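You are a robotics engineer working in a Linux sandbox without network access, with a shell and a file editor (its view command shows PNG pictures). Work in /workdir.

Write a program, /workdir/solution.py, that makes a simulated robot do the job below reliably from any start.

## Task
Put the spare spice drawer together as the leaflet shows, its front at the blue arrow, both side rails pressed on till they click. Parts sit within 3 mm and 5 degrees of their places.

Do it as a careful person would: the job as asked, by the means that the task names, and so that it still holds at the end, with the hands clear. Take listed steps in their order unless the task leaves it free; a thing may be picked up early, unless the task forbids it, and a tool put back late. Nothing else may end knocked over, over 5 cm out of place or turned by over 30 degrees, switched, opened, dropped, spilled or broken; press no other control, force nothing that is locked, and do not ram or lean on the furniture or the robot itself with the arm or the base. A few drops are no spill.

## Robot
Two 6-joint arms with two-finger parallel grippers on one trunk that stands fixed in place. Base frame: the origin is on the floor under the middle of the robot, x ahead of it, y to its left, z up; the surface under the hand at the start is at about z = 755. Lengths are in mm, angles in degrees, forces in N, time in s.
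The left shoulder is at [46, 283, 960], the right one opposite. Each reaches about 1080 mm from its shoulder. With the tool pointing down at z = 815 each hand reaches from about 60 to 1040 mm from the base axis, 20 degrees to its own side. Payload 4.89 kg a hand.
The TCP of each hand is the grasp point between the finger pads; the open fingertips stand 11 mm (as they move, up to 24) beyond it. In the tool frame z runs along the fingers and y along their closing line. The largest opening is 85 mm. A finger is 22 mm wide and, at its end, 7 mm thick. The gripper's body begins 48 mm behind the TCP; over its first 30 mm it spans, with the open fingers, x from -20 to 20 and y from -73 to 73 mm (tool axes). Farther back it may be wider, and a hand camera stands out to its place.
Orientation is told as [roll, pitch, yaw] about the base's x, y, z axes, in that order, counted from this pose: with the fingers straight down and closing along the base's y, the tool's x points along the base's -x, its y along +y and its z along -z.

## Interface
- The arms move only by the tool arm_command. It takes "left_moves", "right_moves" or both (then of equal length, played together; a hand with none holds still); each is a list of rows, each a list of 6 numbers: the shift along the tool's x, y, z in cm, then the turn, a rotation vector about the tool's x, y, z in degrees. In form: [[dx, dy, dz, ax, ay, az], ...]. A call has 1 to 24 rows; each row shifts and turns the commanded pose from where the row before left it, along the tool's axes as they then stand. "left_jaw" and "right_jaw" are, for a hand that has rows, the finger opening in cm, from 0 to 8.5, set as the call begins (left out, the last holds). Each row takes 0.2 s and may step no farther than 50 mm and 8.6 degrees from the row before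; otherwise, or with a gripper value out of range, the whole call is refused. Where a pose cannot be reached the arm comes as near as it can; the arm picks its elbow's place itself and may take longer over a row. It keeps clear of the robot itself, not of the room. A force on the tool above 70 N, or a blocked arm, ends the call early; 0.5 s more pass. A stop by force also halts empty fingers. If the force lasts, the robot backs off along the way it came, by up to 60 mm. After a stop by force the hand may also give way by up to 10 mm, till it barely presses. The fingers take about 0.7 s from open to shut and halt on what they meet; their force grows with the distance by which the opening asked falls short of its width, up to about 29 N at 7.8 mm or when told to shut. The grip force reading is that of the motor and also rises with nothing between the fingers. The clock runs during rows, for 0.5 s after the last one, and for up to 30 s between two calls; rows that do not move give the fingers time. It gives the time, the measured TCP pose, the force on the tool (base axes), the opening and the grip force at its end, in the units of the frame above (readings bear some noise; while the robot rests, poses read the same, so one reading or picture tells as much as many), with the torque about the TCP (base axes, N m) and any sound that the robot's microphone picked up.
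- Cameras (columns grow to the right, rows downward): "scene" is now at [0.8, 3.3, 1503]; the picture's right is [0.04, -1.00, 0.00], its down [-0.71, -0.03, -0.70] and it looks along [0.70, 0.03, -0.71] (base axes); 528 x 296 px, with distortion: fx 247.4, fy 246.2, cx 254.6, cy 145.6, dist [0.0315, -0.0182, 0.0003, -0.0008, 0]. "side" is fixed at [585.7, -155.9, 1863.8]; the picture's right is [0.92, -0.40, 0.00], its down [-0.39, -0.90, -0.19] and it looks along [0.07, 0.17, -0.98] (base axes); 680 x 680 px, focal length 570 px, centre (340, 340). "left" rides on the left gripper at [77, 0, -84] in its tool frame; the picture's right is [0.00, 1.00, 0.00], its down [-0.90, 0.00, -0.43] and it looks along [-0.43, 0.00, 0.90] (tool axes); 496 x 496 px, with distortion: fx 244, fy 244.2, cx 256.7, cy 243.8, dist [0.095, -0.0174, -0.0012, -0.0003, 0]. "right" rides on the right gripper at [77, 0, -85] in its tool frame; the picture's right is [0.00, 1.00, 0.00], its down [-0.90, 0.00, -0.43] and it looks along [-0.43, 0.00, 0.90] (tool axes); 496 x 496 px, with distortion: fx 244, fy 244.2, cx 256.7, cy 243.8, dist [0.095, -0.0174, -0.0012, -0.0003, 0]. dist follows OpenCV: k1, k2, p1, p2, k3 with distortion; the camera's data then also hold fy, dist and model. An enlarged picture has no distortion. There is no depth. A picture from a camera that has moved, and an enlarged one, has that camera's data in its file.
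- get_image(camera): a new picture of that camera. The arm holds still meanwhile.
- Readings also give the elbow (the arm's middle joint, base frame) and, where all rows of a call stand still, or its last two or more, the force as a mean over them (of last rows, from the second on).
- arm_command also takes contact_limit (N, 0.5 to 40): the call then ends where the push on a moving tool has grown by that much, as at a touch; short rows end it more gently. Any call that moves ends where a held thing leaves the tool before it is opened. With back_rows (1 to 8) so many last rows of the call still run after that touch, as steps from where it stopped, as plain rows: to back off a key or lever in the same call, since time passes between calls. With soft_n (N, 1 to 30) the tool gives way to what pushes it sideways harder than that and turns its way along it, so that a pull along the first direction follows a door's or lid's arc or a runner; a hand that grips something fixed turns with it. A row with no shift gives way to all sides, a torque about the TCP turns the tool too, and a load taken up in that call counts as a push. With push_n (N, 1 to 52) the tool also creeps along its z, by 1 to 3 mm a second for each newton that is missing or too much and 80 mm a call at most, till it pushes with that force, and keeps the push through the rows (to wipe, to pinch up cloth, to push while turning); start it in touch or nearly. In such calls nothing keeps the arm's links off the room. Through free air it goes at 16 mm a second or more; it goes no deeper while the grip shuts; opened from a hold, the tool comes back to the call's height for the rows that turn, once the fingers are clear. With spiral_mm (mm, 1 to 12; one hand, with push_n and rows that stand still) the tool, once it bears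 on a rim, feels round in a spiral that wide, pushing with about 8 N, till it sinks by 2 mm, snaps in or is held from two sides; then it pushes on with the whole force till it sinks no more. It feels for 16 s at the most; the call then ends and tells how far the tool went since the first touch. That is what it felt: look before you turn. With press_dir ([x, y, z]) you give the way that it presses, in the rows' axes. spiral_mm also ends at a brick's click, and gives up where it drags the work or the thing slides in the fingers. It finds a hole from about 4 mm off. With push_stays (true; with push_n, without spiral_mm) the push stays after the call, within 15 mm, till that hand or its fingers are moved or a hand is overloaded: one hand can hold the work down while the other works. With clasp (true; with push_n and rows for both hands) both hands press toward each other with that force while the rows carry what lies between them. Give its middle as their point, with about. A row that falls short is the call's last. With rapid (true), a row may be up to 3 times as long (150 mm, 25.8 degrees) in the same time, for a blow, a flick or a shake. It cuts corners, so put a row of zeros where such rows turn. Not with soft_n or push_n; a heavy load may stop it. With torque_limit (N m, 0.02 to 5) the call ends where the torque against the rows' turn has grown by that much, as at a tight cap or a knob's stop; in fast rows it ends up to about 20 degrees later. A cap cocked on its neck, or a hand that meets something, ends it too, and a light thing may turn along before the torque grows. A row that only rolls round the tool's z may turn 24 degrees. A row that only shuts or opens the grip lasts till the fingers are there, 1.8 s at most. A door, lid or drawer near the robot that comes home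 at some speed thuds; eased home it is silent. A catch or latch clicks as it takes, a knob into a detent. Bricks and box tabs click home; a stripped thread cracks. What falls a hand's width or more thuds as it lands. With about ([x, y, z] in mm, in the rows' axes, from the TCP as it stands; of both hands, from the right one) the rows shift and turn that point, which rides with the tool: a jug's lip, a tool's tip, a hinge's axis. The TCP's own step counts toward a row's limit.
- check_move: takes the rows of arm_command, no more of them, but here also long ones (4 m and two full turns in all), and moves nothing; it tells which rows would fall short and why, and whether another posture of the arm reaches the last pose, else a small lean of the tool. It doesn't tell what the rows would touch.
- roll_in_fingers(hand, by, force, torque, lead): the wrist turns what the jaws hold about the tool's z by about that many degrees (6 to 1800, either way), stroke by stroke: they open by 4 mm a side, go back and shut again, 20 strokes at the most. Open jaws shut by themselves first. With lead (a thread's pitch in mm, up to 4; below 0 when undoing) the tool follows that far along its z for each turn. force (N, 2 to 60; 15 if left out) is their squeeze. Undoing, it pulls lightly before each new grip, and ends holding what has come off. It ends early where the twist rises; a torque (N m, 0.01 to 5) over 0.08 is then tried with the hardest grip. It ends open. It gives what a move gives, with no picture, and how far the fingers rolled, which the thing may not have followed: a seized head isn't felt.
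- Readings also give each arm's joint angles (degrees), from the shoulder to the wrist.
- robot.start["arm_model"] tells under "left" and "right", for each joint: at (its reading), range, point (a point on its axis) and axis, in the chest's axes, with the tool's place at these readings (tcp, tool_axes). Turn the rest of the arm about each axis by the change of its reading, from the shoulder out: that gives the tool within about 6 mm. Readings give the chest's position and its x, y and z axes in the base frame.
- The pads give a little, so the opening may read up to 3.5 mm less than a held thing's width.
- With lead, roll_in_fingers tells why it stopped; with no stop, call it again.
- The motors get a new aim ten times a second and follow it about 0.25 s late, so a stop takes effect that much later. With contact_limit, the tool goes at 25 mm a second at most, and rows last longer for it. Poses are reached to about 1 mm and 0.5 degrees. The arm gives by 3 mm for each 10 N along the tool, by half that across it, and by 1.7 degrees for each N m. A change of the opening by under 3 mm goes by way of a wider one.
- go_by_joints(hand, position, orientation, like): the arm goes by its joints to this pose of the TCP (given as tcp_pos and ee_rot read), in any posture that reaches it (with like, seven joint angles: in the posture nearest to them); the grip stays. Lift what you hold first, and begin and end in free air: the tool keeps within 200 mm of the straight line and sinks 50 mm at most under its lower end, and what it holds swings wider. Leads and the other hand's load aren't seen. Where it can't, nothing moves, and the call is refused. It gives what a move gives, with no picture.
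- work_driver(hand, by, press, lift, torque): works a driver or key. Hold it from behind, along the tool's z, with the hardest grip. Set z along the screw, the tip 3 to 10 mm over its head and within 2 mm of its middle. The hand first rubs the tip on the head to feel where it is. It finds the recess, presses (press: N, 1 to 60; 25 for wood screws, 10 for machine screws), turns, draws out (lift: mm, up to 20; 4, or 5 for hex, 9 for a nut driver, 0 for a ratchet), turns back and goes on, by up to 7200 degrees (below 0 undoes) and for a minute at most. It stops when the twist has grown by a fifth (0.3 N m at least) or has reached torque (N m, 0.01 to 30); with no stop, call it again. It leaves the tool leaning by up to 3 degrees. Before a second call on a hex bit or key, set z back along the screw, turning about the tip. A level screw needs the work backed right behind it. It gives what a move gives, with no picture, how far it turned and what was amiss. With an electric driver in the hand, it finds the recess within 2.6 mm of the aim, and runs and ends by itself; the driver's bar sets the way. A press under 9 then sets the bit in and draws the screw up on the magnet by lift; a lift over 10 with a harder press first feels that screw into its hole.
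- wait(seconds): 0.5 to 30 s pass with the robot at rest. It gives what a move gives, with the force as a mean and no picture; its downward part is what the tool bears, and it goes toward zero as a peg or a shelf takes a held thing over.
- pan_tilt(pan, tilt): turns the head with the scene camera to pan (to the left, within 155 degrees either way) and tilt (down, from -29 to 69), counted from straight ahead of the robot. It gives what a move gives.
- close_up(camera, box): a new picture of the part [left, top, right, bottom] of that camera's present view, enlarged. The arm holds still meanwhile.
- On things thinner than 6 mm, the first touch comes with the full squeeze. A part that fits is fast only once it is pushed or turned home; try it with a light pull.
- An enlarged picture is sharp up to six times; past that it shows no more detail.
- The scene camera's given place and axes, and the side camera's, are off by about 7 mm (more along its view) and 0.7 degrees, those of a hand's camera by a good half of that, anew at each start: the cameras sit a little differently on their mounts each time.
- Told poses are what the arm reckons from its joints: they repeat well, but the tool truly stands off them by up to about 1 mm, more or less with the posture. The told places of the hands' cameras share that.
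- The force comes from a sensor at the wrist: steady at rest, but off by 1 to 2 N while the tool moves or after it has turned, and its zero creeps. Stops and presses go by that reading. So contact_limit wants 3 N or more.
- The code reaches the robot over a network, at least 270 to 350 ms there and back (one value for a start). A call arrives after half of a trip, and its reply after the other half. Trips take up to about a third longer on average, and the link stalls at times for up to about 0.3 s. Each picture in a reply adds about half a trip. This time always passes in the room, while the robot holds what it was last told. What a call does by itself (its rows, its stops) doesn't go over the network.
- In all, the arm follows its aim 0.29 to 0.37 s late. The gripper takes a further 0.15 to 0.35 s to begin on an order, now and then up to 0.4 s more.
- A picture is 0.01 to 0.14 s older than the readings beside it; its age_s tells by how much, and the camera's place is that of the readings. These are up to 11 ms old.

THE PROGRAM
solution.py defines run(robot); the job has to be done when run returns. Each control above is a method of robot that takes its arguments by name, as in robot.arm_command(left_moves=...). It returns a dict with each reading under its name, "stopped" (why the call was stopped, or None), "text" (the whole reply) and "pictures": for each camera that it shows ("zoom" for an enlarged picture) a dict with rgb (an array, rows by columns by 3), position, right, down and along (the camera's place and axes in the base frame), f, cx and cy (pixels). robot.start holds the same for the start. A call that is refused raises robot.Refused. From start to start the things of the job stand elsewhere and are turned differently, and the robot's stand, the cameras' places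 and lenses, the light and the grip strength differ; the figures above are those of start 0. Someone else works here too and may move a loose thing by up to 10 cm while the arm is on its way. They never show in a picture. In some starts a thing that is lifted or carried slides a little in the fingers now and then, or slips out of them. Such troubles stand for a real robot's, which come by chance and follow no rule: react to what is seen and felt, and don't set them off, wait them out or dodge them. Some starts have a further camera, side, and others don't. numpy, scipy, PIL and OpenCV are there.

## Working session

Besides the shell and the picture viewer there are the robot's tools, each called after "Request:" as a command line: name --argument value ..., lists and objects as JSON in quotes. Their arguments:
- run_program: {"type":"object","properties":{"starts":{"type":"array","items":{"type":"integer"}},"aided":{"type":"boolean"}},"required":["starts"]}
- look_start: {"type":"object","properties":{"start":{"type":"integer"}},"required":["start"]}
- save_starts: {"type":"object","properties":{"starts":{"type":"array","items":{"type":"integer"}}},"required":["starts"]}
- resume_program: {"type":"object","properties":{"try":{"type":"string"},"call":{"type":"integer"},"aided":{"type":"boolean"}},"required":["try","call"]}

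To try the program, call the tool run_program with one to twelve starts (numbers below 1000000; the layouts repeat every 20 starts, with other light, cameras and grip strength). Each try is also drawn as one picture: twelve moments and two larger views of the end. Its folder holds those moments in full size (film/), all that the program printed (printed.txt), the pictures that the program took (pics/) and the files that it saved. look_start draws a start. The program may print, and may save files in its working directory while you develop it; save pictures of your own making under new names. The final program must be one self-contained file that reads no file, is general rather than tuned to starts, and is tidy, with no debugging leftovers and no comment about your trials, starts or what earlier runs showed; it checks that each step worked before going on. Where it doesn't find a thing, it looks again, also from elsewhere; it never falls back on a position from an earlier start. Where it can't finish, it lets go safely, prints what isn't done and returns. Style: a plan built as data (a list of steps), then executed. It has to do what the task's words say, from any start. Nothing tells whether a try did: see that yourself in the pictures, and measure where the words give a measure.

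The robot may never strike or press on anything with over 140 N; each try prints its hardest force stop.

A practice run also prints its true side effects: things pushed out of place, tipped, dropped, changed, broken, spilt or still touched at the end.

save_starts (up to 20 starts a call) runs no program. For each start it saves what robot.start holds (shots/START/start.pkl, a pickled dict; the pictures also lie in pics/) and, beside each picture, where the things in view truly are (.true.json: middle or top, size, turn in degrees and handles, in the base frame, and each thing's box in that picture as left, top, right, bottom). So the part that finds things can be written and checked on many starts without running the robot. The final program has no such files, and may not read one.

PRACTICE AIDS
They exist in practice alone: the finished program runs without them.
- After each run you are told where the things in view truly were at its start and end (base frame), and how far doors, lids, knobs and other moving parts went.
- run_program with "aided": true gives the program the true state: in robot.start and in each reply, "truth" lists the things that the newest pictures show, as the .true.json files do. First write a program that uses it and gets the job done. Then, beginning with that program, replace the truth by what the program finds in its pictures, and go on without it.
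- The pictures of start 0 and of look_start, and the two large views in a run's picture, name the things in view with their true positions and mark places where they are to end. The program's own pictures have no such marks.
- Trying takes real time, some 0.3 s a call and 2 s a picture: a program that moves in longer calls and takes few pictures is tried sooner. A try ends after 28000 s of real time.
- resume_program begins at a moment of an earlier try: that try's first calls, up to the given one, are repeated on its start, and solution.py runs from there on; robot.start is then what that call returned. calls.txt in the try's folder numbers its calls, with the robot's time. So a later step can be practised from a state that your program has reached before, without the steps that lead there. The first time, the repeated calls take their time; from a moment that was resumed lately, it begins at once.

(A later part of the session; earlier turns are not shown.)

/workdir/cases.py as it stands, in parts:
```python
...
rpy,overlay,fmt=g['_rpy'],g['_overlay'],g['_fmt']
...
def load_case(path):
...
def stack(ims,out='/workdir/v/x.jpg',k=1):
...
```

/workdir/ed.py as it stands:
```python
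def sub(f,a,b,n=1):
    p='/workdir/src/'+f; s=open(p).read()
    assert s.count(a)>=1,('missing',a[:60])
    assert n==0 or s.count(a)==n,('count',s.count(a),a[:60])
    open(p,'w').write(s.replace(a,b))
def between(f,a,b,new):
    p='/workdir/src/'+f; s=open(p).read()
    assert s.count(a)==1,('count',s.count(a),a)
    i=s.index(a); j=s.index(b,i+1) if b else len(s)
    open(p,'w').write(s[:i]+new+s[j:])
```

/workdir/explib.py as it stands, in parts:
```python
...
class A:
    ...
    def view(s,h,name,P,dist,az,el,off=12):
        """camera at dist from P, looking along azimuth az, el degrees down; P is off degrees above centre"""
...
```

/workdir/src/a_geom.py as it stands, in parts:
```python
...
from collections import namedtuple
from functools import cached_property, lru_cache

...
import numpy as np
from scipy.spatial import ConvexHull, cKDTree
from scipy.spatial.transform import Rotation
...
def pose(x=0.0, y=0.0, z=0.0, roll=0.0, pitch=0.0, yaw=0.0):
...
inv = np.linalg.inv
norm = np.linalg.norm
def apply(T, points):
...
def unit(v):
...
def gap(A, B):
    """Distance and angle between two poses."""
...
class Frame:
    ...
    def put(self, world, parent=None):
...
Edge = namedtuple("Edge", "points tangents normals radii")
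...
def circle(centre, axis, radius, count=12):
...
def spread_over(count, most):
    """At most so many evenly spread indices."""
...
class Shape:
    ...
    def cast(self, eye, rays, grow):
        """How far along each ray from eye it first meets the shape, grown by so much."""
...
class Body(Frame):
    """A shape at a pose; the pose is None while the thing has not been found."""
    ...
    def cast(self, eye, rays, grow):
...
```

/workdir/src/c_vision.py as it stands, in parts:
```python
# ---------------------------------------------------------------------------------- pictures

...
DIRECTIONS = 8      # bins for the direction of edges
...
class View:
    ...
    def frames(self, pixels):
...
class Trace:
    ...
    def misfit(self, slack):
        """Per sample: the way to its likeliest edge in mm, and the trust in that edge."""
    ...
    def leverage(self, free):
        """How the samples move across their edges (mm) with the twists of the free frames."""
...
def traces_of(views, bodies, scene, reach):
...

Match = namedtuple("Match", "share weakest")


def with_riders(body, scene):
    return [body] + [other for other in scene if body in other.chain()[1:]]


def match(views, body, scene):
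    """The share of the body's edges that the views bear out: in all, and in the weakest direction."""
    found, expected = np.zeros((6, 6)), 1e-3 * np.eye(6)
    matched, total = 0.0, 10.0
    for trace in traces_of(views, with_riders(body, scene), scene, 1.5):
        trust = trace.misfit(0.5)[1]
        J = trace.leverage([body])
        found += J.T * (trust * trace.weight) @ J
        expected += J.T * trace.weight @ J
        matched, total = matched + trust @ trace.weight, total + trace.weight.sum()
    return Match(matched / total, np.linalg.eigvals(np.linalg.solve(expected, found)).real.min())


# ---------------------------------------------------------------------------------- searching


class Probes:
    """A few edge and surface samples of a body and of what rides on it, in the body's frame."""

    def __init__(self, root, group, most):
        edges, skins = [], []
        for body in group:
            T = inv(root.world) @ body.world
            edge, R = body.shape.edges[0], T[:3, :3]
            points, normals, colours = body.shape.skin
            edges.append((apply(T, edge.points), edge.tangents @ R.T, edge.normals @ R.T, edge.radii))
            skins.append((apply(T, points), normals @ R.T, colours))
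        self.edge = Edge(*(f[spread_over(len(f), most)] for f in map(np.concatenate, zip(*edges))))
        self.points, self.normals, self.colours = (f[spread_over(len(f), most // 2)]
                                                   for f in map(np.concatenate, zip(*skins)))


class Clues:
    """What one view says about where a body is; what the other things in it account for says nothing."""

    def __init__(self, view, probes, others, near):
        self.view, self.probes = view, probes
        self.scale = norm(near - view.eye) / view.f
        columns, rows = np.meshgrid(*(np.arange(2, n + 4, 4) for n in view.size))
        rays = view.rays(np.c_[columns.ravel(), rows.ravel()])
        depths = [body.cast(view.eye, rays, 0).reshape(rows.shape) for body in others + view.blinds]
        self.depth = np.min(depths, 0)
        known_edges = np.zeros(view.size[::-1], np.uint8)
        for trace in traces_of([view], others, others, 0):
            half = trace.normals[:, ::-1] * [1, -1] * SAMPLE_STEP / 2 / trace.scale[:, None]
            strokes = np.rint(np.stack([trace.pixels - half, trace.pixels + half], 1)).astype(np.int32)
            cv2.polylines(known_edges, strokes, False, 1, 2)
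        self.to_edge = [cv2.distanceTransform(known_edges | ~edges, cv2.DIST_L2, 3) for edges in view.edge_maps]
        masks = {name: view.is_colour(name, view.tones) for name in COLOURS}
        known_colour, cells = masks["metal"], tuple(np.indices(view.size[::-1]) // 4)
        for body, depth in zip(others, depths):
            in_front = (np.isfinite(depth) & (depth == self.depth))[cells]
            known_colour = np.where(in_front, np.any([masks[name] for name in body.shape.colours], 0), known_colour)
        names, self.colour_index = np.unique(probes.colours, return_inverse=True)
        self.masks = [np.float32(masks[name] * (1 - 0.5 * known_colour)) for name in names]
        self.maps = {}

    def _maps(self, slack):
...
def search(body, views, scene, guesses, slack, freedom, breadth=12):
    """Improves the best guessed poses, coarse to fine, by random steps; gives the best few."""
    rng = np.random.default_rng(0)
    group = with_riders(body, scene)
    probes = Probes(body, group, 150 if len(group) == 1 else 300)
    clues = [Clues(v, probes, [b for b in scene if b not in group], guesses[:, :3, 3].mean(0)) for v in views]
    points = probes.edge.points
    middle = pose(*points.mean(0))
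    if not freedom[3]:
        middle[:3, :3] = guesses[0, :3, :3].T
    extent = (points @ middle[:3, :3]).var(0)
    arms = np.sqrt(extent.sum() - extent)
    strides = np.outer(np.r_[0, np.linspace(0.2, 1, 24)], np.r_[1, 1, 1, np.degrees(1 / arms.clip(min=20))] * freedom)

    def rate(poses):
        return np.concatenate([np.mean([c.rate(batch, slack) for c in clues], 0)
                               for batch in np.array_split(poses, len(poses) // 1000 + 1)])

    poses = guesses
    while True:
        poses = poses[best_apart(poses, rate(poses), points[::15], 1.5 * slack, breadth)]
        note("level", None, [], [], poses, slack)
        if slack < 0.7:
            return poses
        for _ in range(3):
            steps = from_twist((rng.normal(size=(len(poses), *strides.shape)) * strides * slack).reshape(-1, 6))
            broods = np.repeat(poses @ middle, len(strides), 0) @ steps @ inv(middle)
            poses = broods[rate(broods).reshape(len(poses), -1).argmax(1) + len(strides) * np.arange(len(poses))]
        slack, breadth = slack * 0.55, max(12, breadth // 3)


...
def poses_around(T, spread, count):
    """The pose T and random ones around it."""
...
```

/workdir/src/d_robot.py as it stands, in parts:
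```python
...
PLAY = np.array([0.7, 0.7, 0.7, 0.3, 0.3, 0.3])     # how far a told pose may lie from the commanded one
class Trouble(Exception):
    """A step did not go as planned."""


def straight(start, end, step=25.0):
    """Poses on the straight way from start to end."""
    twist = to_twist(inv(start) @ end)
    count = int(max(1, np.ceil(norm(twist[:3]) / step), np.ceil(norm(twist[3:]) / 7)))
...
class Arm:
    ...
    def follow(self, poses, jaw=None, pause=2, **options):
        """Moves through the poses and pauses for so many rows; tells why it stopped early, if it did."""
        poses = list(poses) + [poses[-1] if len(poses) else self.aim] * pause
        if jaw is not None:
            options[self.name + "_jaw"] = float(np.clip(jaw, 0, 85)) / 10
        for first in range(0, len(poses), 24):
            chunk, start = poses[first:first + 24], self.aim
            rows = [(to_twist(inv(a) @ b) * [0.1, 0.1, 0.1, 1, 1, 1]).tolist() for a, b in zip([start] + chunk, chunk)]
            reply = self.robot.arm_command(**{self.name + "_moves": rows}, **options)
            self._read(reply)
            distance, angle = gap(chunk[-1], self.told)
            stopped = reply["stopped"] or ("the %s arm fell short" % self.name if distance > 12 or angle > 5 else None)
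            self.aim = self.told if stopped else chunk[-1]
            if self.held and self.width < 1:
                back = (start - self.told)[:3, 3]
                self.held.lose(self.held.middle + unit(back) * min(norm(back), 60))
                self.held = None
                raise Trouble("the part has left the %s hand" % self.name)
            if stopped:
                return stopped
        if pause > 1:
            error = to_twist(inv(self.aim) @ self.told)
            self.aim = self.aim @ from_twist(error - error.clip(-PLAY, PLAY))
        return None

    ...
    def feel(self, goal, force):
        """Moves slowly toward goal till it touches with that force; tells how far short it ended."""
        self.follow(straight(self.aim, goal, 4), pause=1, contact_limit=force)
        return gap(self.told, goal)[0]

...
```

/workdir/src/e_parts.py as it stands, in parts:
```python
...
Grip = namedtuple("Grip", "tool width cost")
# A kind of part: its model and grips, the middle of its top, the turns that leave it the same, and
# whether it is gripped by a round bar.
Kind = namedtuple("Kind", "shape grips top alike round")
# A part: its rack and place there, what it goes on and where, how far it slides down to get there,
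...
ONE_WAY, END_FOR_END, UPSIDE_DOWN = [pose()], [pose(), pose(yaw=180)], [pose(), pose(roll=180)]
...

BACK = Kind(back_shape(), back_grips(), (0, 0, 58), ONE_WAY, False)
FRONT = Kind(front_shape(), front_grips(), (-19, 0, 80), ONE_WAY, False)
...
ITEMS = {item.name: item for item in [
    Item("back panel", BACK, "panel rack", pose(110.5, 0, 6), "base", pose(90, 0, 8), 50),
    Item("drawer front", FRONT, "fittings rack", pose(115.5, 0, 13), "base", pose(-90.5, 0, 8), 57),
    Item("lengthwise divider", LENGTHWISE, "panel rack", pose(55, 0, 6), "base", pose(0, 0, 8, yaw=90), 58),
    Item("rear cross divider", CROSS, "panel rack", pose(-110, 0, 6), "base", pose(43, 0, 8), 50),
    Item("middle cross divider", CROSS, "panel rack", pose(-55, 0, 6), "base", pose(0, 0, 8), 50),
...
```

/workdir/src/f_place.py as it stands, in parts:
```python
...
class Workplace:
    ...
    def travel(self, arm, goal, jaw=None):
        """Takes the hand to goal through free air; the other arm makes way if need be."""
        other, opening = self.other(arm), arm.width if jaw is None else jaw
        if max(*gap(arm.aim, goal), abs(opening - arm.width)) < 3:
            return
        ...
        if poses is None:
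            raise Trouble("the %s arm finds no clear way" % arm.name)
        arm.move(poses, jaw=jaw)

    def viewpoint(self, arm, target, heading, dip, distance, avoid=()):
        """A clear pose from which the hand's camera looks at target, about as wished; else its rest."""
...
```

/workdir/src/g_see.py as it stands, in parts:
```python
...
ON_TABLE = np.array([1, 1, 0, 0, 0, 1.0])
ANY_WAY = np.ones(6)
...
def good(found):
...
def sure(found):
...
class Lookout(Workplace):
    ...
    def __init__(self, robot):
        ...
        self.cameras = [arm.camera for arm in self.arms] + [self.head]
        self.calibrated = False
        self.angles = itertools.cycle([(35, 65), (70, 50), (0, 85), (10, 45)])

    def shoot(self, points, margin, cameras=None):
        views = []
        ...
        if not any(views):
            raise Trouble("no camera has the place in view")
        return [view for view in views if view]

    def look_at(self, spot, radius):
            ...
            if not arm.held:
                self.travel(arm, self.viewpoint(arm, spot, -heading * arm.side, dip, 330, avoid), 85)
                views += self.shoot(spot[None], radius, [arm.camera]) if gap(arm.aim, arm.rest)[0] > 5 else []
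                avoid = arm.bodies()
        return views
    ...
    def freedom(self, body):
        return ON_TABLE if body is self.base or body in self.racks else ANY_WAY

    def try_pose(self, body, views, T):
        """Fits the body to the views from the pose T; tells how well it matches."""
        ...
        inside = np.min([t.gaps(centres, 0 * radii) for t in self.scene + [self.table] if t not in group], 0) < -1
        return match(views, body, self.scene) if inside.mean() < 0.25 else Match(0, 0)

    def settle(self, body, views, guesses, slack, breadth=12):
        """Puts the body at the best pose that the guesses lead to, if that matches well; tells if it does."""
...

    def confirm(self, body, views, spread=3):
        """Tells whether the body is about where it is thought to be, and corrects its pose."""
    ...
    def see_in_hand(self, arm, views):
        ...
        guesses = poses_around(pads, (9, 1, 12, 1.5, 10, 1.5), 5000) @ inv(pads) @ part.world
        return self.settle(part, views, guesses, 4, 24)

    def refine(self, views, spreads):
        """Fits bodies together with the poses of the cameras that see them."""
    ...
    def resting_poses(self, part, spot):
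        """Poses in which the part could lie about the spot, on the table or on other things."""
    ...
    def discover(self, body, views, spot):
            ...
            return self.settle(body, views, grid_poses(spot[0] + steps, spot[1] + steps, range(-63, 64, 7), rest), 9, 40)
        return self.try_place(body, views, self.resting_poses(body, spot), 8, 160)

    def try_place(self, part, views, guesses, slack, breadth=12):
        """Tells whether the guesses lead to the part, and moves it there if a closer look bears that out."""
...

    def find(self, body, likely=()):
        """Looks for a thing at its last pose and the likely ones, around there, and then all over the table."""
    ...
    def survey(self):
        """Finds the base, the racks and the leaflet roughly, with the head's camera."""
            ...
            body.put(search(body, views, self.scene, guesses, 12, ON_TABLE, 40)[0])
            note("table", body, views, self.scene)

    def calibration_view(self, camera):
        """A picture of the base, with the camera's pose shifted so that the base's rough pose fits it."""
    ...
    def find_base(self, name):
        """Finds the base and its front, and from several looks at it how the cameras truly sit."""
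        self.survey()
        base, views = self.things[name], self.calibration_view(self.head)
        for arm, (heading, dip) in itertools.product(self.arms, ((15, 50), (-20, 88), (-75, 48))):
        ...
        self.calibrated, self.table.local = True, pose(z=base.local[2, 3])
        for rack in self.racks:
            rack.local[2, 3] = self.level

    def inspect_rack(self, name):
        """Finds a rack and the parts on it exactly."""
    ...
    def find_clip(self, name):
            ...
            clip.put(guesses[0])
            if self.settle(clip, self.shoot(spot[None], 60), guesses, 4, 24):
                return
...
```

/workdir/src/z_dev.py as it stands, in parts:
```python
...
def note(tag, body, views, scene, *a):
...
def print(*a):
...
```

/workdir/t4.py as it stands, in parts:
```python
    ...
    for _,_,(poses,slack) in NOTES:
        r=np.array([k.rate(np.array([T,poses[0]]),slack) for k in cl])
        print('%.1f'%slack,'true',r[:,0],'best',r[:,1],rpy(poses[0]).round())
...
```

View /workdir/v/x.jpg

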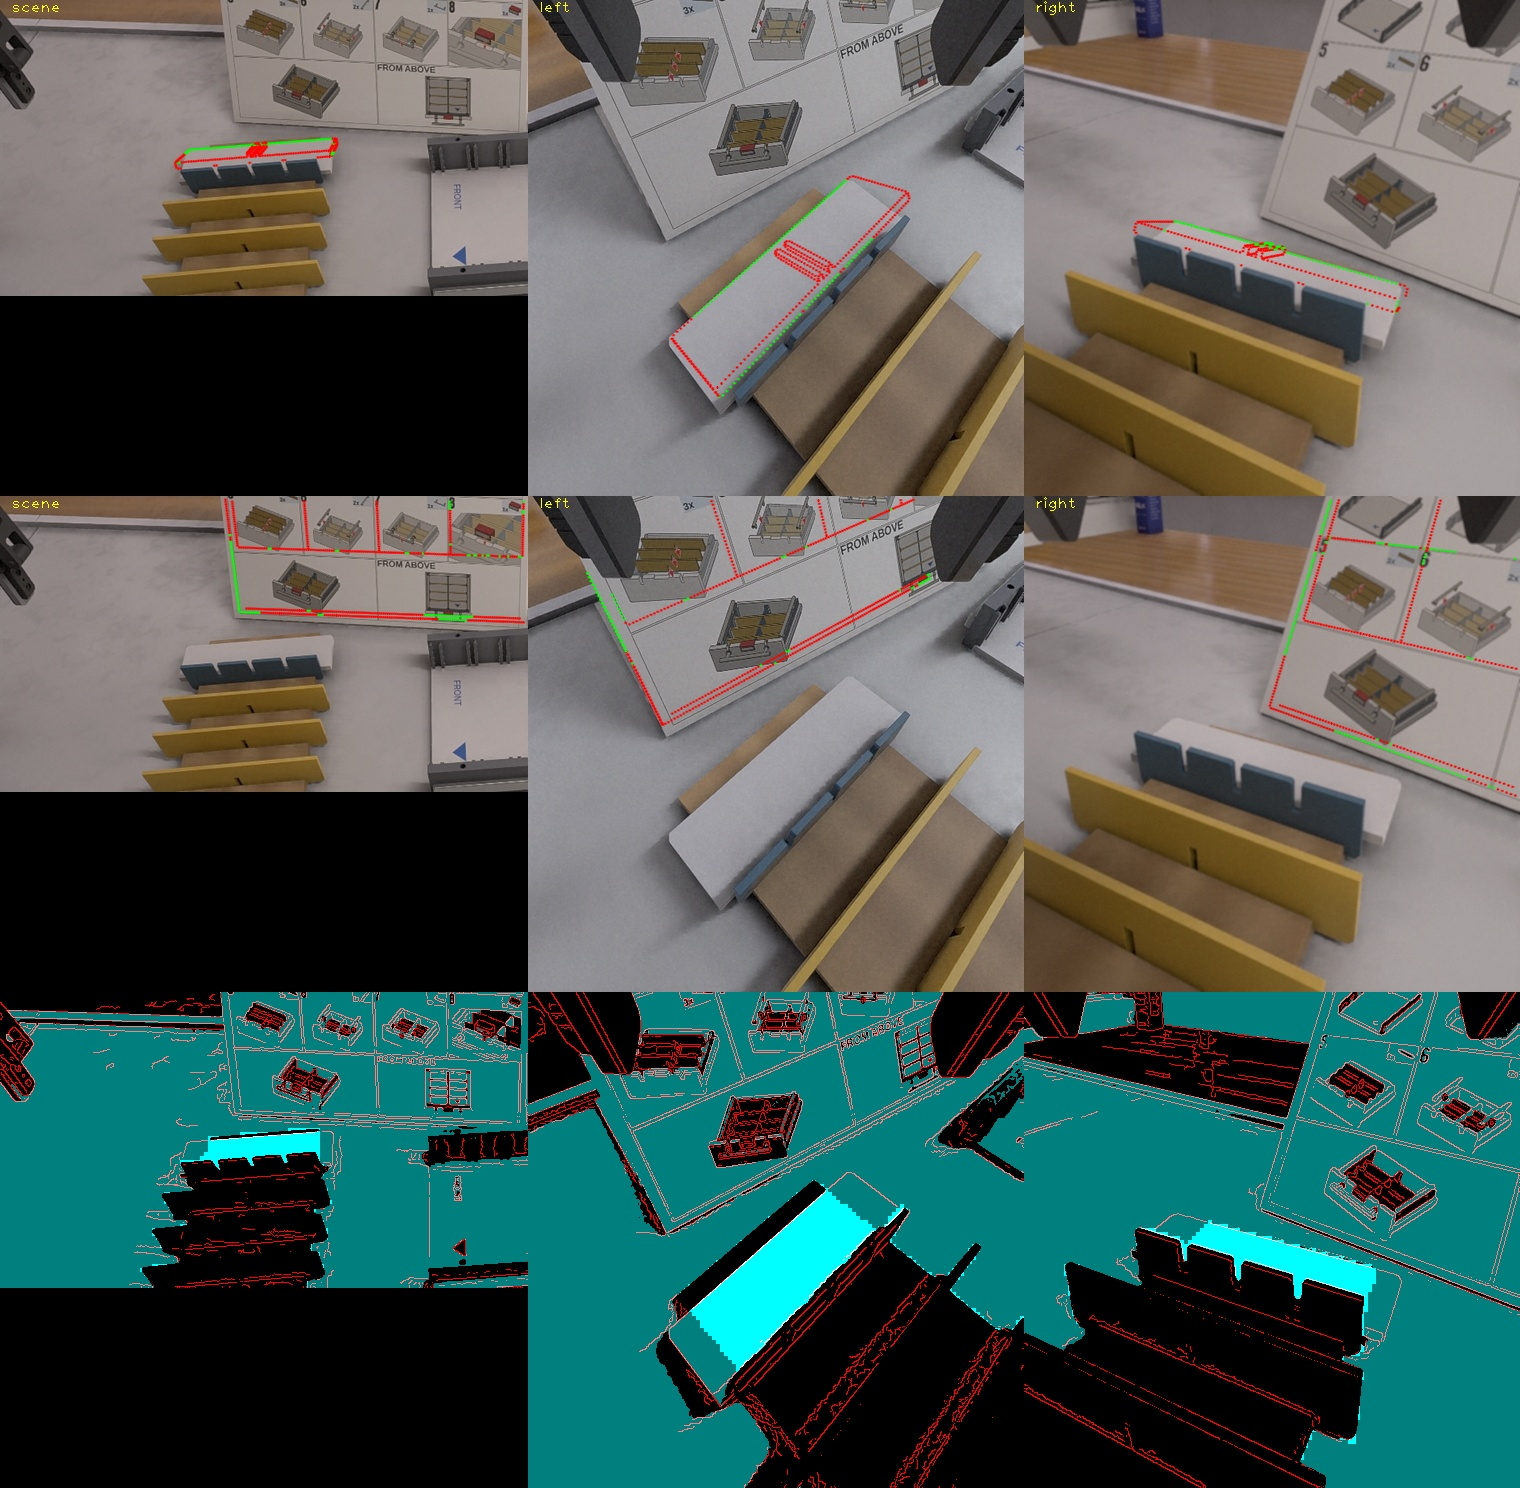

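```bash
cd /workdir && python3 - <<'E'
from ed import *
f='c_vision.py'
between(f,'    def _maps(self','def best_apart','''    def _maps(self, slack):
        """The evidence for an edge of each direction, and for each colour, at every pixel."""
        if slack not in self.maps:
            blur = max(1.0, slack / self.scale)
            near = [np.exp(-0.5 * (d / blur) ** 2) for d in self.to_edge]
            wide, narrow = (2 * int(4 * blur) + 1,) * 2, (2 * int(blur) + 1,) * 2
            self.maps = {slack: (np.array([n - 0.6 * cv2.blur(n, wide) for n in near]) - 0.25,
                                 np.array([cv2.blur(m, narrow) for m in self.masks]) - 0.5)}
        return self.maps[slack]

    def _gather(self, maps, layers, points, weights, slack):
        pixels = self.view.centre + self.view.f * points[..., :2] / points[..., 2:].clip(min=1)
        column, row = np.moveaxis((pixels + 0.5).astype(np.int32).clip(0, self.view.size - 1), 2, 0)
        seen = self.view.frames(pixels) & (points[..., 2] < self.depth[row // 4, column // 4] + 4 + slack)
        return (maps[layers, row, column] * seen * weights).mean(1)

    def rate(self, poses, slack):
        """How much the picture speaks for the body's edges and colours at these poses."""
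        edge_maps, colour_maps = self._maps(slack)
        probes, edge = self.probes, self.probes.edge
        T = inv(self.view.world) @ poses
        turn, shift = T[:, :3, :3].transpose(0, 2, 1), T[:, None, :3, 3]
        eye = -(shift @ T[:, :3, :3])[:, 0]

        def facing(points, normals):
            return (eye @ normals.T - (points * normals).sum(1)) / norm(eye, axis=1)[:, None]

        points = edge.points @ turn + shift
        across = np.cross(points, edge.tangents @ turn) / points[..., 2:]
        direction = np.rint(np.arctan2(across[..., 1], across[..., 0]) / np.pi * DIRECTIONS).astype(int) % DIRECTIONS
        a, b = (facing(edge.points, edge.normals[:, side]) for side in (0, 1))
        lengths = norm(across, axis=2) * np.where(a * b <= 0, 1, (2 * np.minimum(a, b) - 0.3).clip(0, 1))
        areas = np.where(probes.normals.any(1), facing(probes.points, probes.normals).clip(min=0), 0.25)
        return (self._gather(edge_maps, direction, points + unit(across) * edge.radii[:, None], lengths, slack)
                + self._gather(colour_maps, self.colour_index, probes.points @ turn + shift, 1.5 * areas, slack))


''')
E
python3 t4.py cs/s19_031_d* 2>/dev/null;(python3 t2.py 500 cs/s4_024_d* cs/s5_031_d* cs/s19_035_d* & python3 t2.py 500 cs/s9_024_d* cs/s19_031_d* cs/s19_033_d* ; wait)
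```

```text
8.0 true [0.11 0.31 0.07] best [0.18 0.33 0.14] [614. 399. 772. -10.  90.   0.]
4.4 true [0.07 0.33 0.07] best [0.21 0.26 0.18] [ 615.  399.  767.  -23.  -83. -147.]
2.4 true [0.1  0.33 0.07] best [0.15 0.33 0.14] [ 665.  406.  780.  177.  -68. -167.]
1.3 true [0.11 0.33 0.12] best [0.19 0.23 0.17] [ 611.  397.  767.   -5.  -81. -164.]
0.7 true [0.12 0.33 0.13] best [0.18 0.3  0.16] [ 609.  396.  769.    5.  -80. -175.]
0.4 true [0.12 0.33 0.14] best [0.19 0.3  0.17] [ 609.  396.  769.    4.  -80. -174.]
cs/s4_024_discover.pkl [ 696. -350.  779.] 3 0/500 0/166 0/55 0/18 3/12 3/12 2+37s ['M(0.55 0.19)', 'M(0.47 0.30)', 'M(0.58 0.12)']
cs/s9_024_discover.pkl [ 710. -305.  779.] 3 0/500 0/166 0/55 0/18 1/12 1/12 2+37s ['M(0.52 0.15)', 'M(0.66 0.57)', 'M(0.51 0.35)']
cs/s5_031_discover.pkl [760. 104. 781.] 3 0/500 0/166 0/55 0/18 2/12 0/12 3+29s ['M(0.80 0.68)', 'M(0.46 0.32)', 'M(0.80 0.72)']
cs/s19_031_discover.pkl [657. 404. 780.] 3 0/500 0/166 0/55 0/18 1/12 0/11 3+28s ['M(0.68 0.45)', 'M(0.00 0.00)', 'M(0.00 0.00)']
cs/s19_033_discover.pkl [657. 404. 780.] 3 0/500 0/166 0/55 4/18 7/12 -/12 3+27s ['M(0.40 0.09)', 'M(0.00 0.00)', 'M(0.32 0.11)']
cs/s19_035_discover.pkl [570 390 775] 3 0/500 0/166 1/55 8/18 11/12 11/12 2+27s ['M(0.00 0.00)', 'M(0.64 0.19)', 'M(0.63 0.36)']
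```

```bash
cd /workdir && cat > t5.py <<'E'
from cases import *
c,j,b,v=load_case(sys.argv[1])
T=pose(636,399,777.5,yaw=9)@pose(pitch=-90)@pose(0,0,-29)
b.put(T);j.try_pose(b,v,T);T=b.world
G=np.r_[poses_around(T,(5,5,5,3,10,3),3000),poses_around(pose(609,396,769,4,-80,-174),(5,5,5,3,10,3),3000)]
P=search(b,v,j.scene,G,4,ANY_WAY,60);print(rpy(P[0]))
pr=Probes(b,[b],150);cl=[Clues(x,pr,[t for t in j.scene if t is not b],T[:3,3]) for x in v]
rows=[]
for Q in (T,P[0]):
  ims=[]
  for k in cl:
    im=k.view.rgb.astype(np.uint8).copy();tot=[]
    def gather(maps,layers,points,weights,slack,self=k):
        pixels = self.view.centre + self.view.f * points[..., :2] / points[..., 2:].clip(min=1)
        column, row = np.moveaxis((pixels + 0.5).astype(np.int32).clip(0, self.view.size - 1), 2, 0)
        seen = self.view.frames(pixels) & (points[..., 2] < self.depth[row // 4, column // 4] + 4 + slack)
        val=(maps[layers, row, column] * seen * weights)
        if not tot:
            for x,y,s in zip(column[0],row[0],val[0]):
                if s: cv2.circle(im,(int(x),int(y)),1+int(abs(s)*3),(0,255,0) if s>0 else (255,0,0),-1)
        tot.append(val.mean());return val.mean(1)
    k._gather=gather;k.rate(Q[None],1.0);print(np.array(tot),end='')
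    if k.view.camera.name!='scene': im=im[::-1,::-1]
    ims.append(np.pad(im,((0,496-len(im)),(0,0),(0,0)))[...,::-1])
  rows.append(np.hstack(ims));print()
stack(rows)
E
python3 t5.py cs/s19_031_d* 2>/dev/null
```

```text
[ 611.83  397.23  758.81   -1.62  -69.17 -169.02]
[0.06 0.06][0.06 0.27][0.06 0.06]
[0.05 0.14][0.04 0.25][0.04 0.11]
```

View /workdir/v/x.jpg

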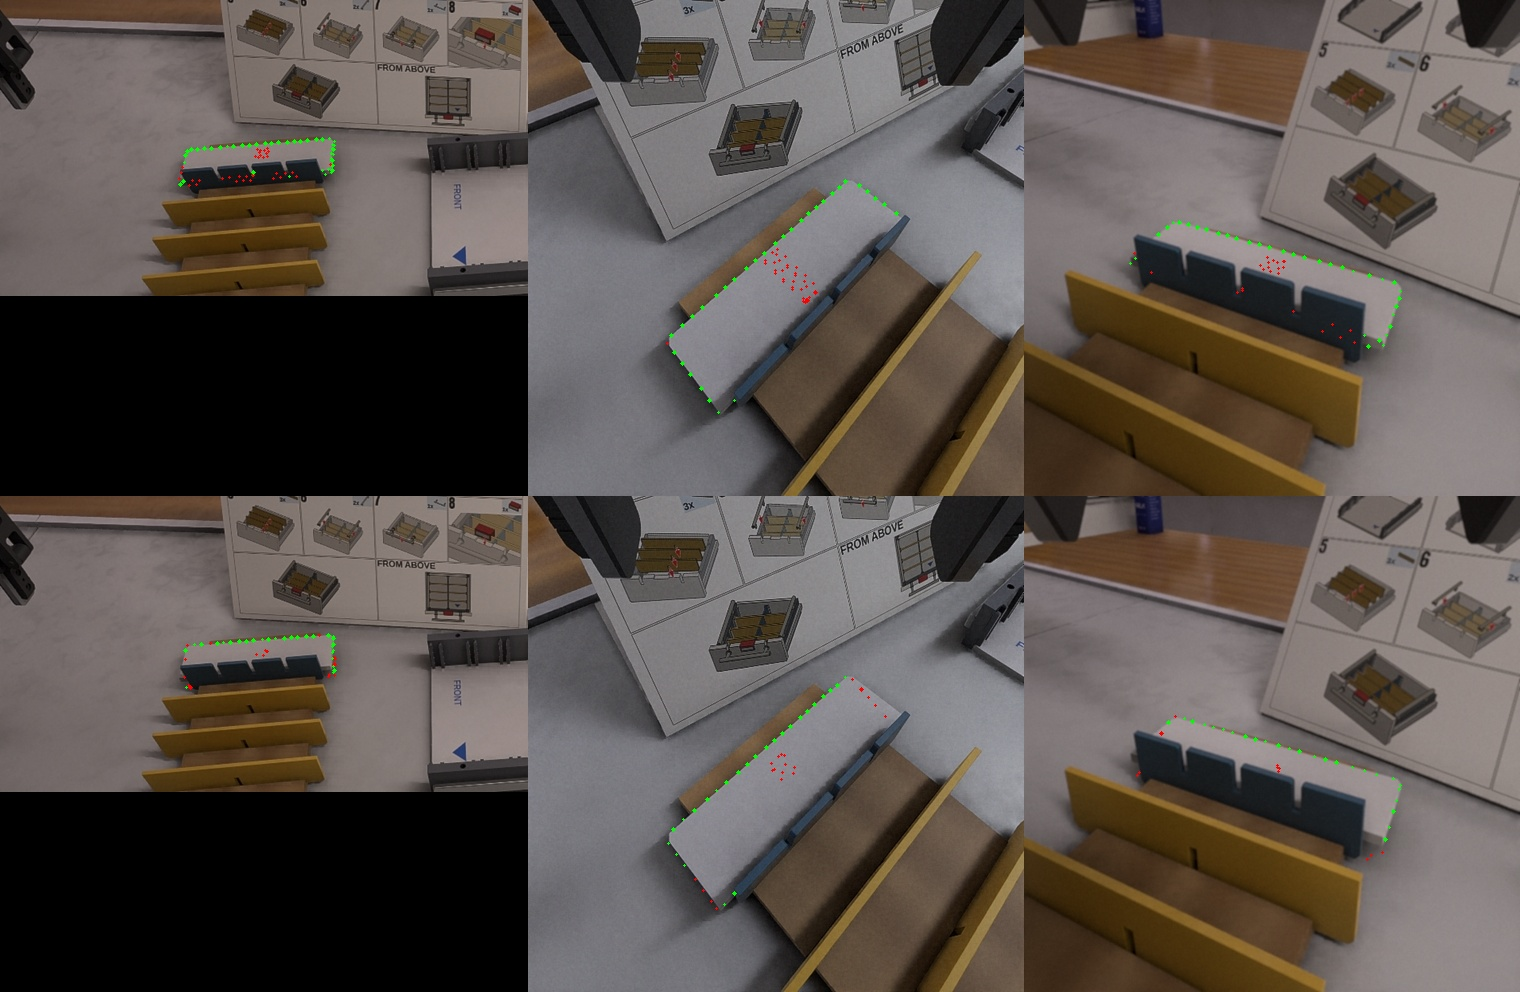

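```bash
cd /workdir && python3 - <<'E'
from ed import *
f='c_vision.py'
sub(f,'''        self.depth = np.min(depths, 0)
''','''        nearest = np.min(depths, 0).clip(max=1e4)
        self.depth = cv2.dilate(nearest, np.ones((2, 2)), anchor=(0, 0))
''')
sub(f,'np.arange(2, n + 4, 4) for n in view.size','np.arange(0, n + 4, 4) for n in view.size')
sub(f,'''tuple(np.indices(view.size[::-1]) // 4)
''','''tuple((np.indices(view.size[::-1]) + 2) // 4)
''')
sub(f,'''            in_front = (np.isfinite(depth) & (depth == self.depth))[cells]
            known_colour = np.where(in_front, np.any([masks[name] for name in body.shape.colours], 0), known_colour)
''','''            own_colour = np.any([masks[name] for name in body.shape.colours], 0)
            known_colour = np.where((depth == nearest)[cells], own_colour, known_colour)
''')
sub(f,'column // 4] + 4 + slack)','column // 4] + 1 + slack / 2)')
sub(f,'1.5 * areas, slack','areas * min(1.2, 0.2 + slack / 8), slack')
E
python3 t4.py cs/s19_031_d* 2>/dev/null;(python3 t2.py 300 cs/s4_024_d* cs/s5_031_d* cs/s19_035_d* & python3 t2.py 300 cs/s9_024_d* cs/s19_031_d* cs/s19_033_d* ; wait)
```

```text
8.0 true [0.11 0.27 0.07] best [0.17 0.29 0.13] [614. 399. 772. -10.  90.   0.]
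4.4 true [0.07 0.2  0.11] best [0.15 0.2  0.09] [612. 401. 762.   9. -79. 180.]
2.4 true [0.07 0.15 0.11] best [0.11 0.11 0.08] [ 613.  398.  761.   -1.  -77. -169.]
1.3 true [0.08 0.12 0.1 ] best [0.08 0.11 0.05] [ 611.  397.  761.   -6.  -73. -164.]
0.7 true [0.07 0.11 0.08] best [0.07 0.1  0.07] [ 610.  396.  764.   -3.  -76. -167.]
0.4 true [0.07 0.1  0.08] best [0.07 0.11 0.07] [ 610.  396.  763.   -1.  -75. -170.]
cs/s4_024_discover.pkl [ 696. -350.  779.] 3 0/300 0/100 0/33 0/12 0/12 1/12 1+27s ['M(0.65 0.40)', 'M(0.71 0.60)', 'M(0.59 0.40)']
cs/s9_024_discover.pkl [ 710. -305.  779.] 3 0/300 0/100 0/33 0/12 0/12 0/12 1+28s ['M(0.58 0.39)', 'M(0.61 0.46)', 'M(0.42 0.27)']
cs/s5_031_discover.pkl [760. 104. 781.] 3 0/300 0/100 0/33 0/12 0/12 0/12 3+24s ['M(0.81 0.66)', 'M(0.80 0.72)', 'M(0.35 0.20)']
cs/s19_031_discover.pkl [657. 404. 780.] 3 0/300 1/100 1/33 2/12 2/11 2/11 3+23s ['M(0.00 0.00)', 'M(0.00 0.00)', 'M(0.68 0.45)']
cs/s19_033_discover.pkl [657. 404. 780.] 3 0/300 0/100 7/33 9/12 -/12 -/12 2+23s ['M(0.35 0.04)', 'M(0.00 0.00)', 'M(0.00 0.00)']
cs/s19_035_discover.pkl [570 390 775] 3 0/300 1/100 0/33 0/12 0/11 0/11 3+23s ['M(0.81 0.61)', 'M(0.63 0.36)', 'M(0.63 0.35)']
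```

```bash
cd /workdir && python3 - <<'E'
from ed import *
f='c_vision.py'
between(f,'        self.masks = [np.float32','    def _gather','''        self.colour_maps = np.float32([masks[name] * (1 - 0.5 * known_colour) - 0.5 for name in names])
        self.slack = self.edge_maps = None

    def loosen(self, slack):
        """Lets an edge count up to about so far from where it is expected; in clutter it counts less."""
        blur = max(1.0, slack / self.scale)
        near = [np.exp(-0.5 * (d / blur) ** 2) for d in self.to_edge]
        self.edge_maps = np.array([n - 0.6 * cv2.blur(n, (2 * int(4 * blur) + 1,) * 2) - 0.25 for n in near])
        self.slack = slack

''')
between(f,'    def _gather','def best_apart','''    def _gather(self, maps, layers, points, weights):
        pixels = self.view.centre + self.view.f * points[..., :2] / points[..., 2:].clip(min=1)
        column, row = np.moveaxis((pixels + 0.5).astype(np.int32).clip(0, self.view.size - 1), 2, 0)
        seen = self.view.frames(pixels) & (points[..., 2] < self.depth[row // 4, column // 4] + 1 + self.slack / 4)
        return (maps[layers, row, column] * seen * weights).mean(1)

    def rate(self, poses):
        """How much the picture speaks for the body's edges and colours at these poses."""
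        probes, edge = self.probes, self.probes.edge
        T = inv(self.view.world) @ poses
        turn, shift = T[:, :3, :3].transpose(0, 2, 1), T[:, None, :3, 3]
        eye = -(shift @ T[:, :3, :3])[:, 0]

        def facing(points, normals):
            return (eye @ normals.T - (points * normals).sum(1)) / norm(eye, axis=1)[:, None]

        points = edge.points @ turn + shift
        across = np.cross(points, edge.tangents @ turn) / points[..., 2:]
        direction = np.rint(np.arctan2(across[..., 1], across[..., 0]) / np.pi * DIRECTIONS).astype(int) % DIRECTIONS
        a, b = (facing(edge.points, edge.normals[:, side]) for side in (0, 1))
        lengths = norm(across, axis=2) * np.where(a * b <= 0, 1, (2 * np.minimum(a, b) - 0.3).clip(0, 1))
        areas = np.where(probes.normals.any(1), facing(probes.points, probes.normals).clip(min=0), 0.25)
        colours = self._gather(self.colour_maps, self.colour_index, probes.points @ turn + shift, areas)
        edges = self._gather(self.edge_maps, direction, points + unit(across) * edge.radii[:, None], lengths)
        return edges + colours * min(1.2, 0.2 + self.slack / 8)


''')
sub(f,'c.rate(batch, slack)','c.rate(batch)')
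sub(f,'''    while True:
        poses = poses[best''','''    while True:
        for clue in clues:
            clue.loosen(slack)
        poses = poses[best''')
E
sed -i 's/r=np.array(\[k.rate(np.array(\[T,poses\[0\]\]),slack) for k in cl\])/r=np.array([k.loosen(slack) or k.rate(np.array([T,poses[0]])) for k in cl])/; /k.masks/d' t4.py
python3 t4.py cs/s19_031_d* 2>/dev/null;(python3 t2.py 300 cs/s4_024_d* cs/s5_031_d* cs/s19_035_d* & python3 t2.py 300 cs/s9_024_d* cs/s19_031_d* cs/s19_033_d* ; wait)
```

```text
8.0 true [0.15 0.29 0.13] best [0.19 0.3  0.14] [614. 399. 772. -10.  90.   0.]
4.4 true [0.09 0.21 0.12] best [0.15 0.21 0.11] [612. 401. 762.   9. -79. 180.]
2.4 true [0.09 0.16 0.11] best [0.12 0.12 0.09] [ 612.  399.  762.    5.  -76. -176.]
1.3 true [0.08 0.12 0.09] best [0.07 0.1  0.07] [ 611.  396.  765.   -5.  -78. -165.]
0.7 true [0.07 0.11 0.08] best [0.07 0.09 0.08] [ 612.  396.  758.   -0.  -68. -170.]
0.4 true [0.07 0.1  0.08] best [0.07 0.11 0.07] [ 612.  396.  757.    0.  -67. -170.]
cs/s4_024_discover.pkl [ 696. -350.  779.] 3 0/300 0/100 0/33 0/12 0/12 0/12 1+27s ['M(0.67 0.44)', 'M(0.71 0.60)', 'M(0.70 0.60)']
cs/s9_024_discover.pkl [ 710. -305.  779.] 3 0/300 0/100 0/33 0/12 0/12 0/12 2+28s ['M(0.67 0.61)', 'M(0.67 0.61)', 'M(0.57 0.41)']
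cs/s19_031_discover.pkl [657. 404. 780.] 3 0/300 1/100 1/33 2/12 3/12 2/12 3+24s ['M(0.00 0.00)', 'M(0.63 0.09)', 'M(0.68 0.45)']
cs/s5_031_discover.pkl [760. 104. 781.] 3 0/300 0/100 0/33 1/12 2/12 1/12 3+24s ['M(0.48 0.28)', 'M(0.66 0.40)', 'M(0.80 0.71)']
cs/s19_035_discover.pkl [570 390 775] 3 0/300 2/100 3/33 9/12 2/12 1/12 3+24s ['M(0.00 0.00)', 'M(0.63 0.37)', 'M(0.00 0.00)']
cs/s19_033_discover.pkl [657. 404. 780.] 3 0/300 1/100 6/33 8/12 6/12 -/12 2+24s ['M(0.34 0.04)', 'M(0.35 0.04)', 'M(0.00 0.00)']
```

```bash
cd /workdir && python3 - <<'E'
from ed import *
f='c_vision.py'
between(f,'class Probes:','class Clues:','''class Probes:
    """A few edge and surface samples of a body and of what rides on it, in the body's frame."""

    def __init__(self, root, group, most):
        pieces = [Body(body.name, body.shape, inv(root.world) @ body.world) for body in group]
        edges, skins = [], []
        for piece in pieces:
            edge, T, R = piece.shape.edges[0], piece.local, piece.local[:3, :3]
            points, normals, colours = piece.shape.skin
            edges.append((apply(T, edge.points), edge.tangents @ R.T, edge.normals @ R.T, edge.radii))
            skins.append((apply(T, points), normals @ R.T, colours))
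        self.edge = Edge(*(f[spread_over(len(f), most)] for f in map(np.concatenate, zip(*edges))))
        self.points, self.normals, self.colours = (f[spread_over(len(f), most // 2)]
                                                   for f in map(np.concatenate, zip(*skins)))
        self.middle = self.edge.points.mean(0)
        self.sights = unit(np.array([p for p in itertools.product(range(-2, 3), repeat=3) if 2 in np.abs(p)]))
        points = np.r_[self.edge.points, self.points]
        on_rod = ~np.r_[self.edge.normals[:, 0], self.normals].any(1)
        self.open = np.array([on_rod | (np.min([p.cast(eye, points - eye, -0.5) for p in pieces], 0) > 1)
                              for eye in self.middle + 500 * self.sights])

    def open_to(self, eyes):
        """For each eye, the edge and the surface samples that the body itself doesn't hide."""
        return np.split(self.open[((eyes - self.middle) @ self.sights.T).argmax(1)], [len(self.edge.points)], 1)


''')
sub(f,'''        colours = self._gather(self.colour_maps, self.colour_index, probes.points @ turn + shift, areas)
        edges = self._gather(self.edge_maps, direction, points + unit(across) * edge.radii[:, None], lengths)
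''','''        open_edges, open_skin = probes.open_to(eye)
        colours = self._gather(self.colour_maps, self.colour_index, probes.points @ turn + shift, areas * open_skin)
        edges = self._gather(self.edge_maps, direction, points + unit(across) * edge.radii[:, None], lengths * open_edges)
''')
sub(f,'pose(*points.mean(0))','pose(*probes.middle)')
E
python3 t4.py cs/s19_031_d* 2>/dev/null;(python3 t2.py 300 cs/s4_024_d* cs/s5_031_d* cs/s19_035_d* & python3 t2.py 300 cs/s9_024_d* cs/s19_031_d* cs/s19_033_d* ; wait)
```

```text
8.0 true [0.16 0.32 0.14] best [0.2  0.31 0.16] [ 614.  399.  777. -170.  -90.    0.]
4.4 true [0.11 0.24 0.13] best [0.14 0.17 0.15] [ 615.  396.  768.  -30.  -81. -137.]
2.4 true [0.1  0.19 0.13] best [0.09 0.18 0.12] [ 608.  395.  775.  -17.  -85. -153.]
1.3 true [0.1  0.16 0.11] best [0.09 0.15 0.12] [608. 396. 779. 152. -89.  37.]
0.7 true [0.09 0.15 0.1 ] best [0.08 0.14 0.1 ] [ 608.  395.  778.  -24.  -90. -146.]
0.4 true [0.09 0.14 0.1 ] best [0.09 0.14 0.08] [ 607.  395.  778.  -36.  -90. -135.]
cs/s4_024_discover.pkl [ 696. -350.  779.] 3 0/300 0/100 0/33 0/12 0/11 0/11 1+28s ['M(0.69 0.57)', 'M(0.70 0.60)', 'M(0.63 0.39)']
cs/s9_024_discover.pkl [ 710. -305.  779.] 3 0/300 0/100 0/33 0/12 0/12 0/12 1+29s ['M(0.67 0.61)', 'M(0.67 0.60)', 'M(0.52 0.13)']
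cs/s19_031_discover.pkl [657. 404. 780.] 3 0/300 0/100 0/33 0/12 0/12 0/12 2+23s ['M(0.81 0.74)', 'M(0.68 0.45)', 'M(0.69 0.45)']
cs/s5_031_discover.pkl [760. 104. 781.] 3 0/300 0/100 0/33 0/12 0/11 0/11 3+24s ['M(0.80 0.69)', 'M(0.80 0.68)', 'M(0.80 0.69)']
cs/s19_033_discover.pkl [657. 404. 780.] 3 0/300 0/100 0/33 0/12 1/12 1/12 3+25s ['M(0.52 0.25)', 'M(0.71 0.37)', 'M(0.80 0.69)']
cs/s19_035_discover.pkl [570 390 775] 3 0/300 0/100 1/33 0/12 0/12 0/12 2+25s ['M(0.81 0.62)', 'M(0.81 0.60)', 'M(0.81 0.61)']
```

```bash
cd /workdir && python3 - <<'E'
from ed import *
f='c_vision.py'
sub(f,'''        note("level", None, [], [], poses, slack)
''','')
between(f,'Match = namedtuple','def with_riders','''# How well pictures bear out a pose: the share of the expected edges that is found, that share in the
# weakest direction, how firmly the found edges fix the pose, and the sum of what speaks for it.
Match = namedtuple("Match", "share weakest firmness evidence", defaults=(0, 0, 0, 0))
SHORT_EDGE = np.diag([10.0, 10, 10, 1, 1, 1])    # as much as one short edge tells of a pose


''')
between(f,'def match(views','# ------------------------','''def match(views, body, scene):
    found, expected = np.zeros((2, 6, 6))
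    matched = total = 0.0
    for trace in traces_of(views, with_riders(body, scene), scene, 1.5):
        trust = trace.misfit(0.5)[1]
        J = trace.leverage([body])
        found += J.T * (trust * trace.weight) @ J
        expected += J.T * trace.weight @ J
        matched, total = matched + trust @ trace.weight, total + trace.weight.sum()
    return Match(matched / (total + SHORT_EDGE[0, 0]), eigvalsh(found + 0.4 * SHORT_EDGE, expected + SHORT_EDGE)[0],
                 eigvalsh(found, SHORT_EDGE)[0], matched - 0.4 * total)


''')
sub('a_geom.py','from scipy.spatial import','from scipy.linalg import eigvalsh\nfrom scipy.spatial import')

f='g_see.py'
sub(f,'return ON_TABLE if body is self.base or body in self.racks else ANY_WAY','return ANY_WAY if body.name in ITEMS else ON_TABLE')
sub(f,'Match(0, 0)','Match()')
between(f,'    def settle(','    def confirm(','''    def settle(self, body, views, guesses, slack, breadth=24):
        """Puts the body at the best pose that the guesses lead to, if that matches well; tells if it does."""
        before = body.world
        results = [(self.try_pose(body, views, guesses[0]), body.world, 0.04)]
        if not sure(results[0][0]):
            poses = search(body, views, self.scene, guesses, slack, self.freedom(body), breadth)
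            results += [(self.try_pose(body, views, T), body.world, 0) for T in poses[:breadth // 8]]
        found, T, _ = max(results, key=lambda result: result[0].share + result[0].weakest / 3 + result[2])
        body.put(T, body.parent)
        note("settle", body, views, self.scene, good(found), *[r[0] for r in results])
        if not good(found):
            body.put(before, body.parent)
        elif body in self.doubts:
            self.weigh_twin(body, views, found)
        return good(found)

    def weigh_twin(self, part, views, found):
        """Turns the part's pose over if the pictures since it was lost speak more for that way up."""
        before = part.local
        part.local = before @ ITEMS[part.name].kind.twin
        doubt = self.doubts[part] + match(views, part, self.scene).evidence - found.evidence
        note("doubt", None, [], [], doubt)
        self.doubts[part] = -abs(doubt)
        if doubt <= 0:
            part.local = before

''')
sub(f,'''        self.calibrated = False
''','''        self.calibrated, self.doubts = False, {}
''')
sub(f,'return self.settle(part, views, guesses, 4, 24)','return self.settle(part, views, guesses, 4, 60)')
sub(f,'self.resting_poses(body, spot), 8, 160)','self.resting_poses(body, spot), 8, 300)')
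sub(f,'guesses, 4, 24):','guesses, 4, 40):')
between(f,'    def try_place(','    def find(','''    def try_place(self, part, views, guesses, slack, breadth=24):
        """Tells whether the guesses lead to the part, and moves it there if a closer look bears that out."""
        before = part.local, part.parent
        part.put(guesses[0])
        if ITEMS[part.name].kind.twin is not None:
            self.doubts[part] = 0
        if self.settle(part, views, guesses, slack, breadth):
            views = views + self.shoot(part.corners, 25)
            if self.confirm(part, views) and match(views, part, self.scene).firmness > 1:
                self.refine(views, {part: 2 * ANY_WAY})
                return True
        part.local, part.parent = before
        return False

''')
sub(f,'''                self.travel(arm, self.viewpoint(arm, spot, -heading * arm.side, dip, 330, avoid), 85)
                views += self.shoot(spot[None], radius, [arm.camera]) if gap(arm.aim, arm.rest)[0] > 5 else []
''','''                with suppress(Blocked):
                    self.travel(arm, self.viewpoint(arm, spot, -heading * arm.side, dip, 330, avoid), 85)
                    views += self.shoot(spot[None], radius, [arm.camera])
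''')
sub(f,'raise Trouble("no camera has the place in view")','raise Blocked("no camera has the place in view")')
sub(f,'''            note("table", body, views, self.scene)
''','''            note("table", body, views, self.scene)
        return views
''')
sub(f,'''        self.survey()
''','''        overview = self.survey()
''')
sub(f,'''        for rack in self.racks:
            rack.local[2, 3] = self.level
''','''        for rack in self.racks:
            rack.local[2, 3] = self.level
        self.confirm(self.leaflet, overview, 12)
''')
sub('a_geom.py','from functools import','from contextlib import suppress\nfrom functools import')
f='d_robot.py'
sub(f,'''    """A step did not go as planned."""
''','''    """A step did not go as planned."""


class Blocked(Trouble):
    """There is no way to a place, or no view of it."""
''')
sub(f,'''        poses = list(poses) + [poses[-1] if len(poses) else self.aim] * pause
''','''        settles, poses = len(poses) and pause > 1, list(poses) + [poses[-1] if len(poses) else self.aim] * pause
''')
sub(f,'''        if pause > 1:
''','''        if settles:
''')
sub(f,'error - error.clip(-PLAY, PLAY)','error - 0.7 * error.clip(-PLAY, PLAY)')
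sub(f,'''        self.follow(straight(self.aim, goal, 4), pause=1, contact_limit=force)
''','''        start = self.aim
        if self.follow(straight(start, goal, 4), pause=1, contact_limit=force):
            self.aim = min(straight(start, goal, 0.2), key=lambda T: norm((T - self.told)[:3, 3]))
''')
sub('f_place.py','raise Trouble("the %s arm finds no clear way"','raise Blocked("the %s arm finds no clear way"')
f='e_parts.py'
sub(f,'''the turns that leave it the same, and
# whether it is gripped by a round bar.
Kind = namedtuple("Kind", "shape grips top alike round")''','''the turns that leave it the same, whether it
# is gripped by a round bar, and a turn after which it only looks the same from some sides.
Kind = namedtuple("Kind", "shape grips top alike round twin", defaults=(None,))''')
sub(f,'(0, 0, 58), ONE_WAY, False)','(0, 0, 58), ONE_WAY, False, pose(z=58, roll=180))')
sub(f,'pose(-90.5, 0, 8)','pose(-90.2, 0, 8)')
E
grep -n "stop\|STOP" runs/012_start1/log.txt | head -8 | cut -c1-330
```

```text
57:  c47 t121 L n16 {'contact_limit': 8} [770.0, -37.2, 848.1] [0.0, -0.4, -94.3] F [0.4, 0.4, -0.4] w 13.30 stopped in row 9 (left hand): the force on the tool changed by as much as was asked; the commanded pose now lies on the row's line, as far along as the tool got
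84:  c71 t148 L n16 {'contact_limit': 8} [768.9, -42.0, 859.5] [-0.4, 7.1, -93.8] F [0.5, 0.0, 1.5] w 13.30 stopped in row 6 (left hand): the force on the tool changed by as much as was asked; the commanded pose now lies on the row's line, as far along as the tool got
315:  c276 t579 R n6 {'contact_limit': 8} [674.7, -135.0, 842.4] [2.4, 0.3, -4.4] F [0.4, -0.4, 0.8] w 11.60 heard: snap stopped in row 6 (right hand): the force on the tool changed by as much as was asked; the commanded pose now lies on the row's line, as far along as the tool got
381:  c332 t746 R n9 {'contact_limit': 8} [575.5, -6.6, 878.9] [-0.8, 9.2, 85.6] F [-1.2, -0.3, -0.6] w 23.20 stopped in row 6 (right hand): the force on the tool changed by as much as was asked; the commanded pose now lies on the row's line, as far along as the tool got
```

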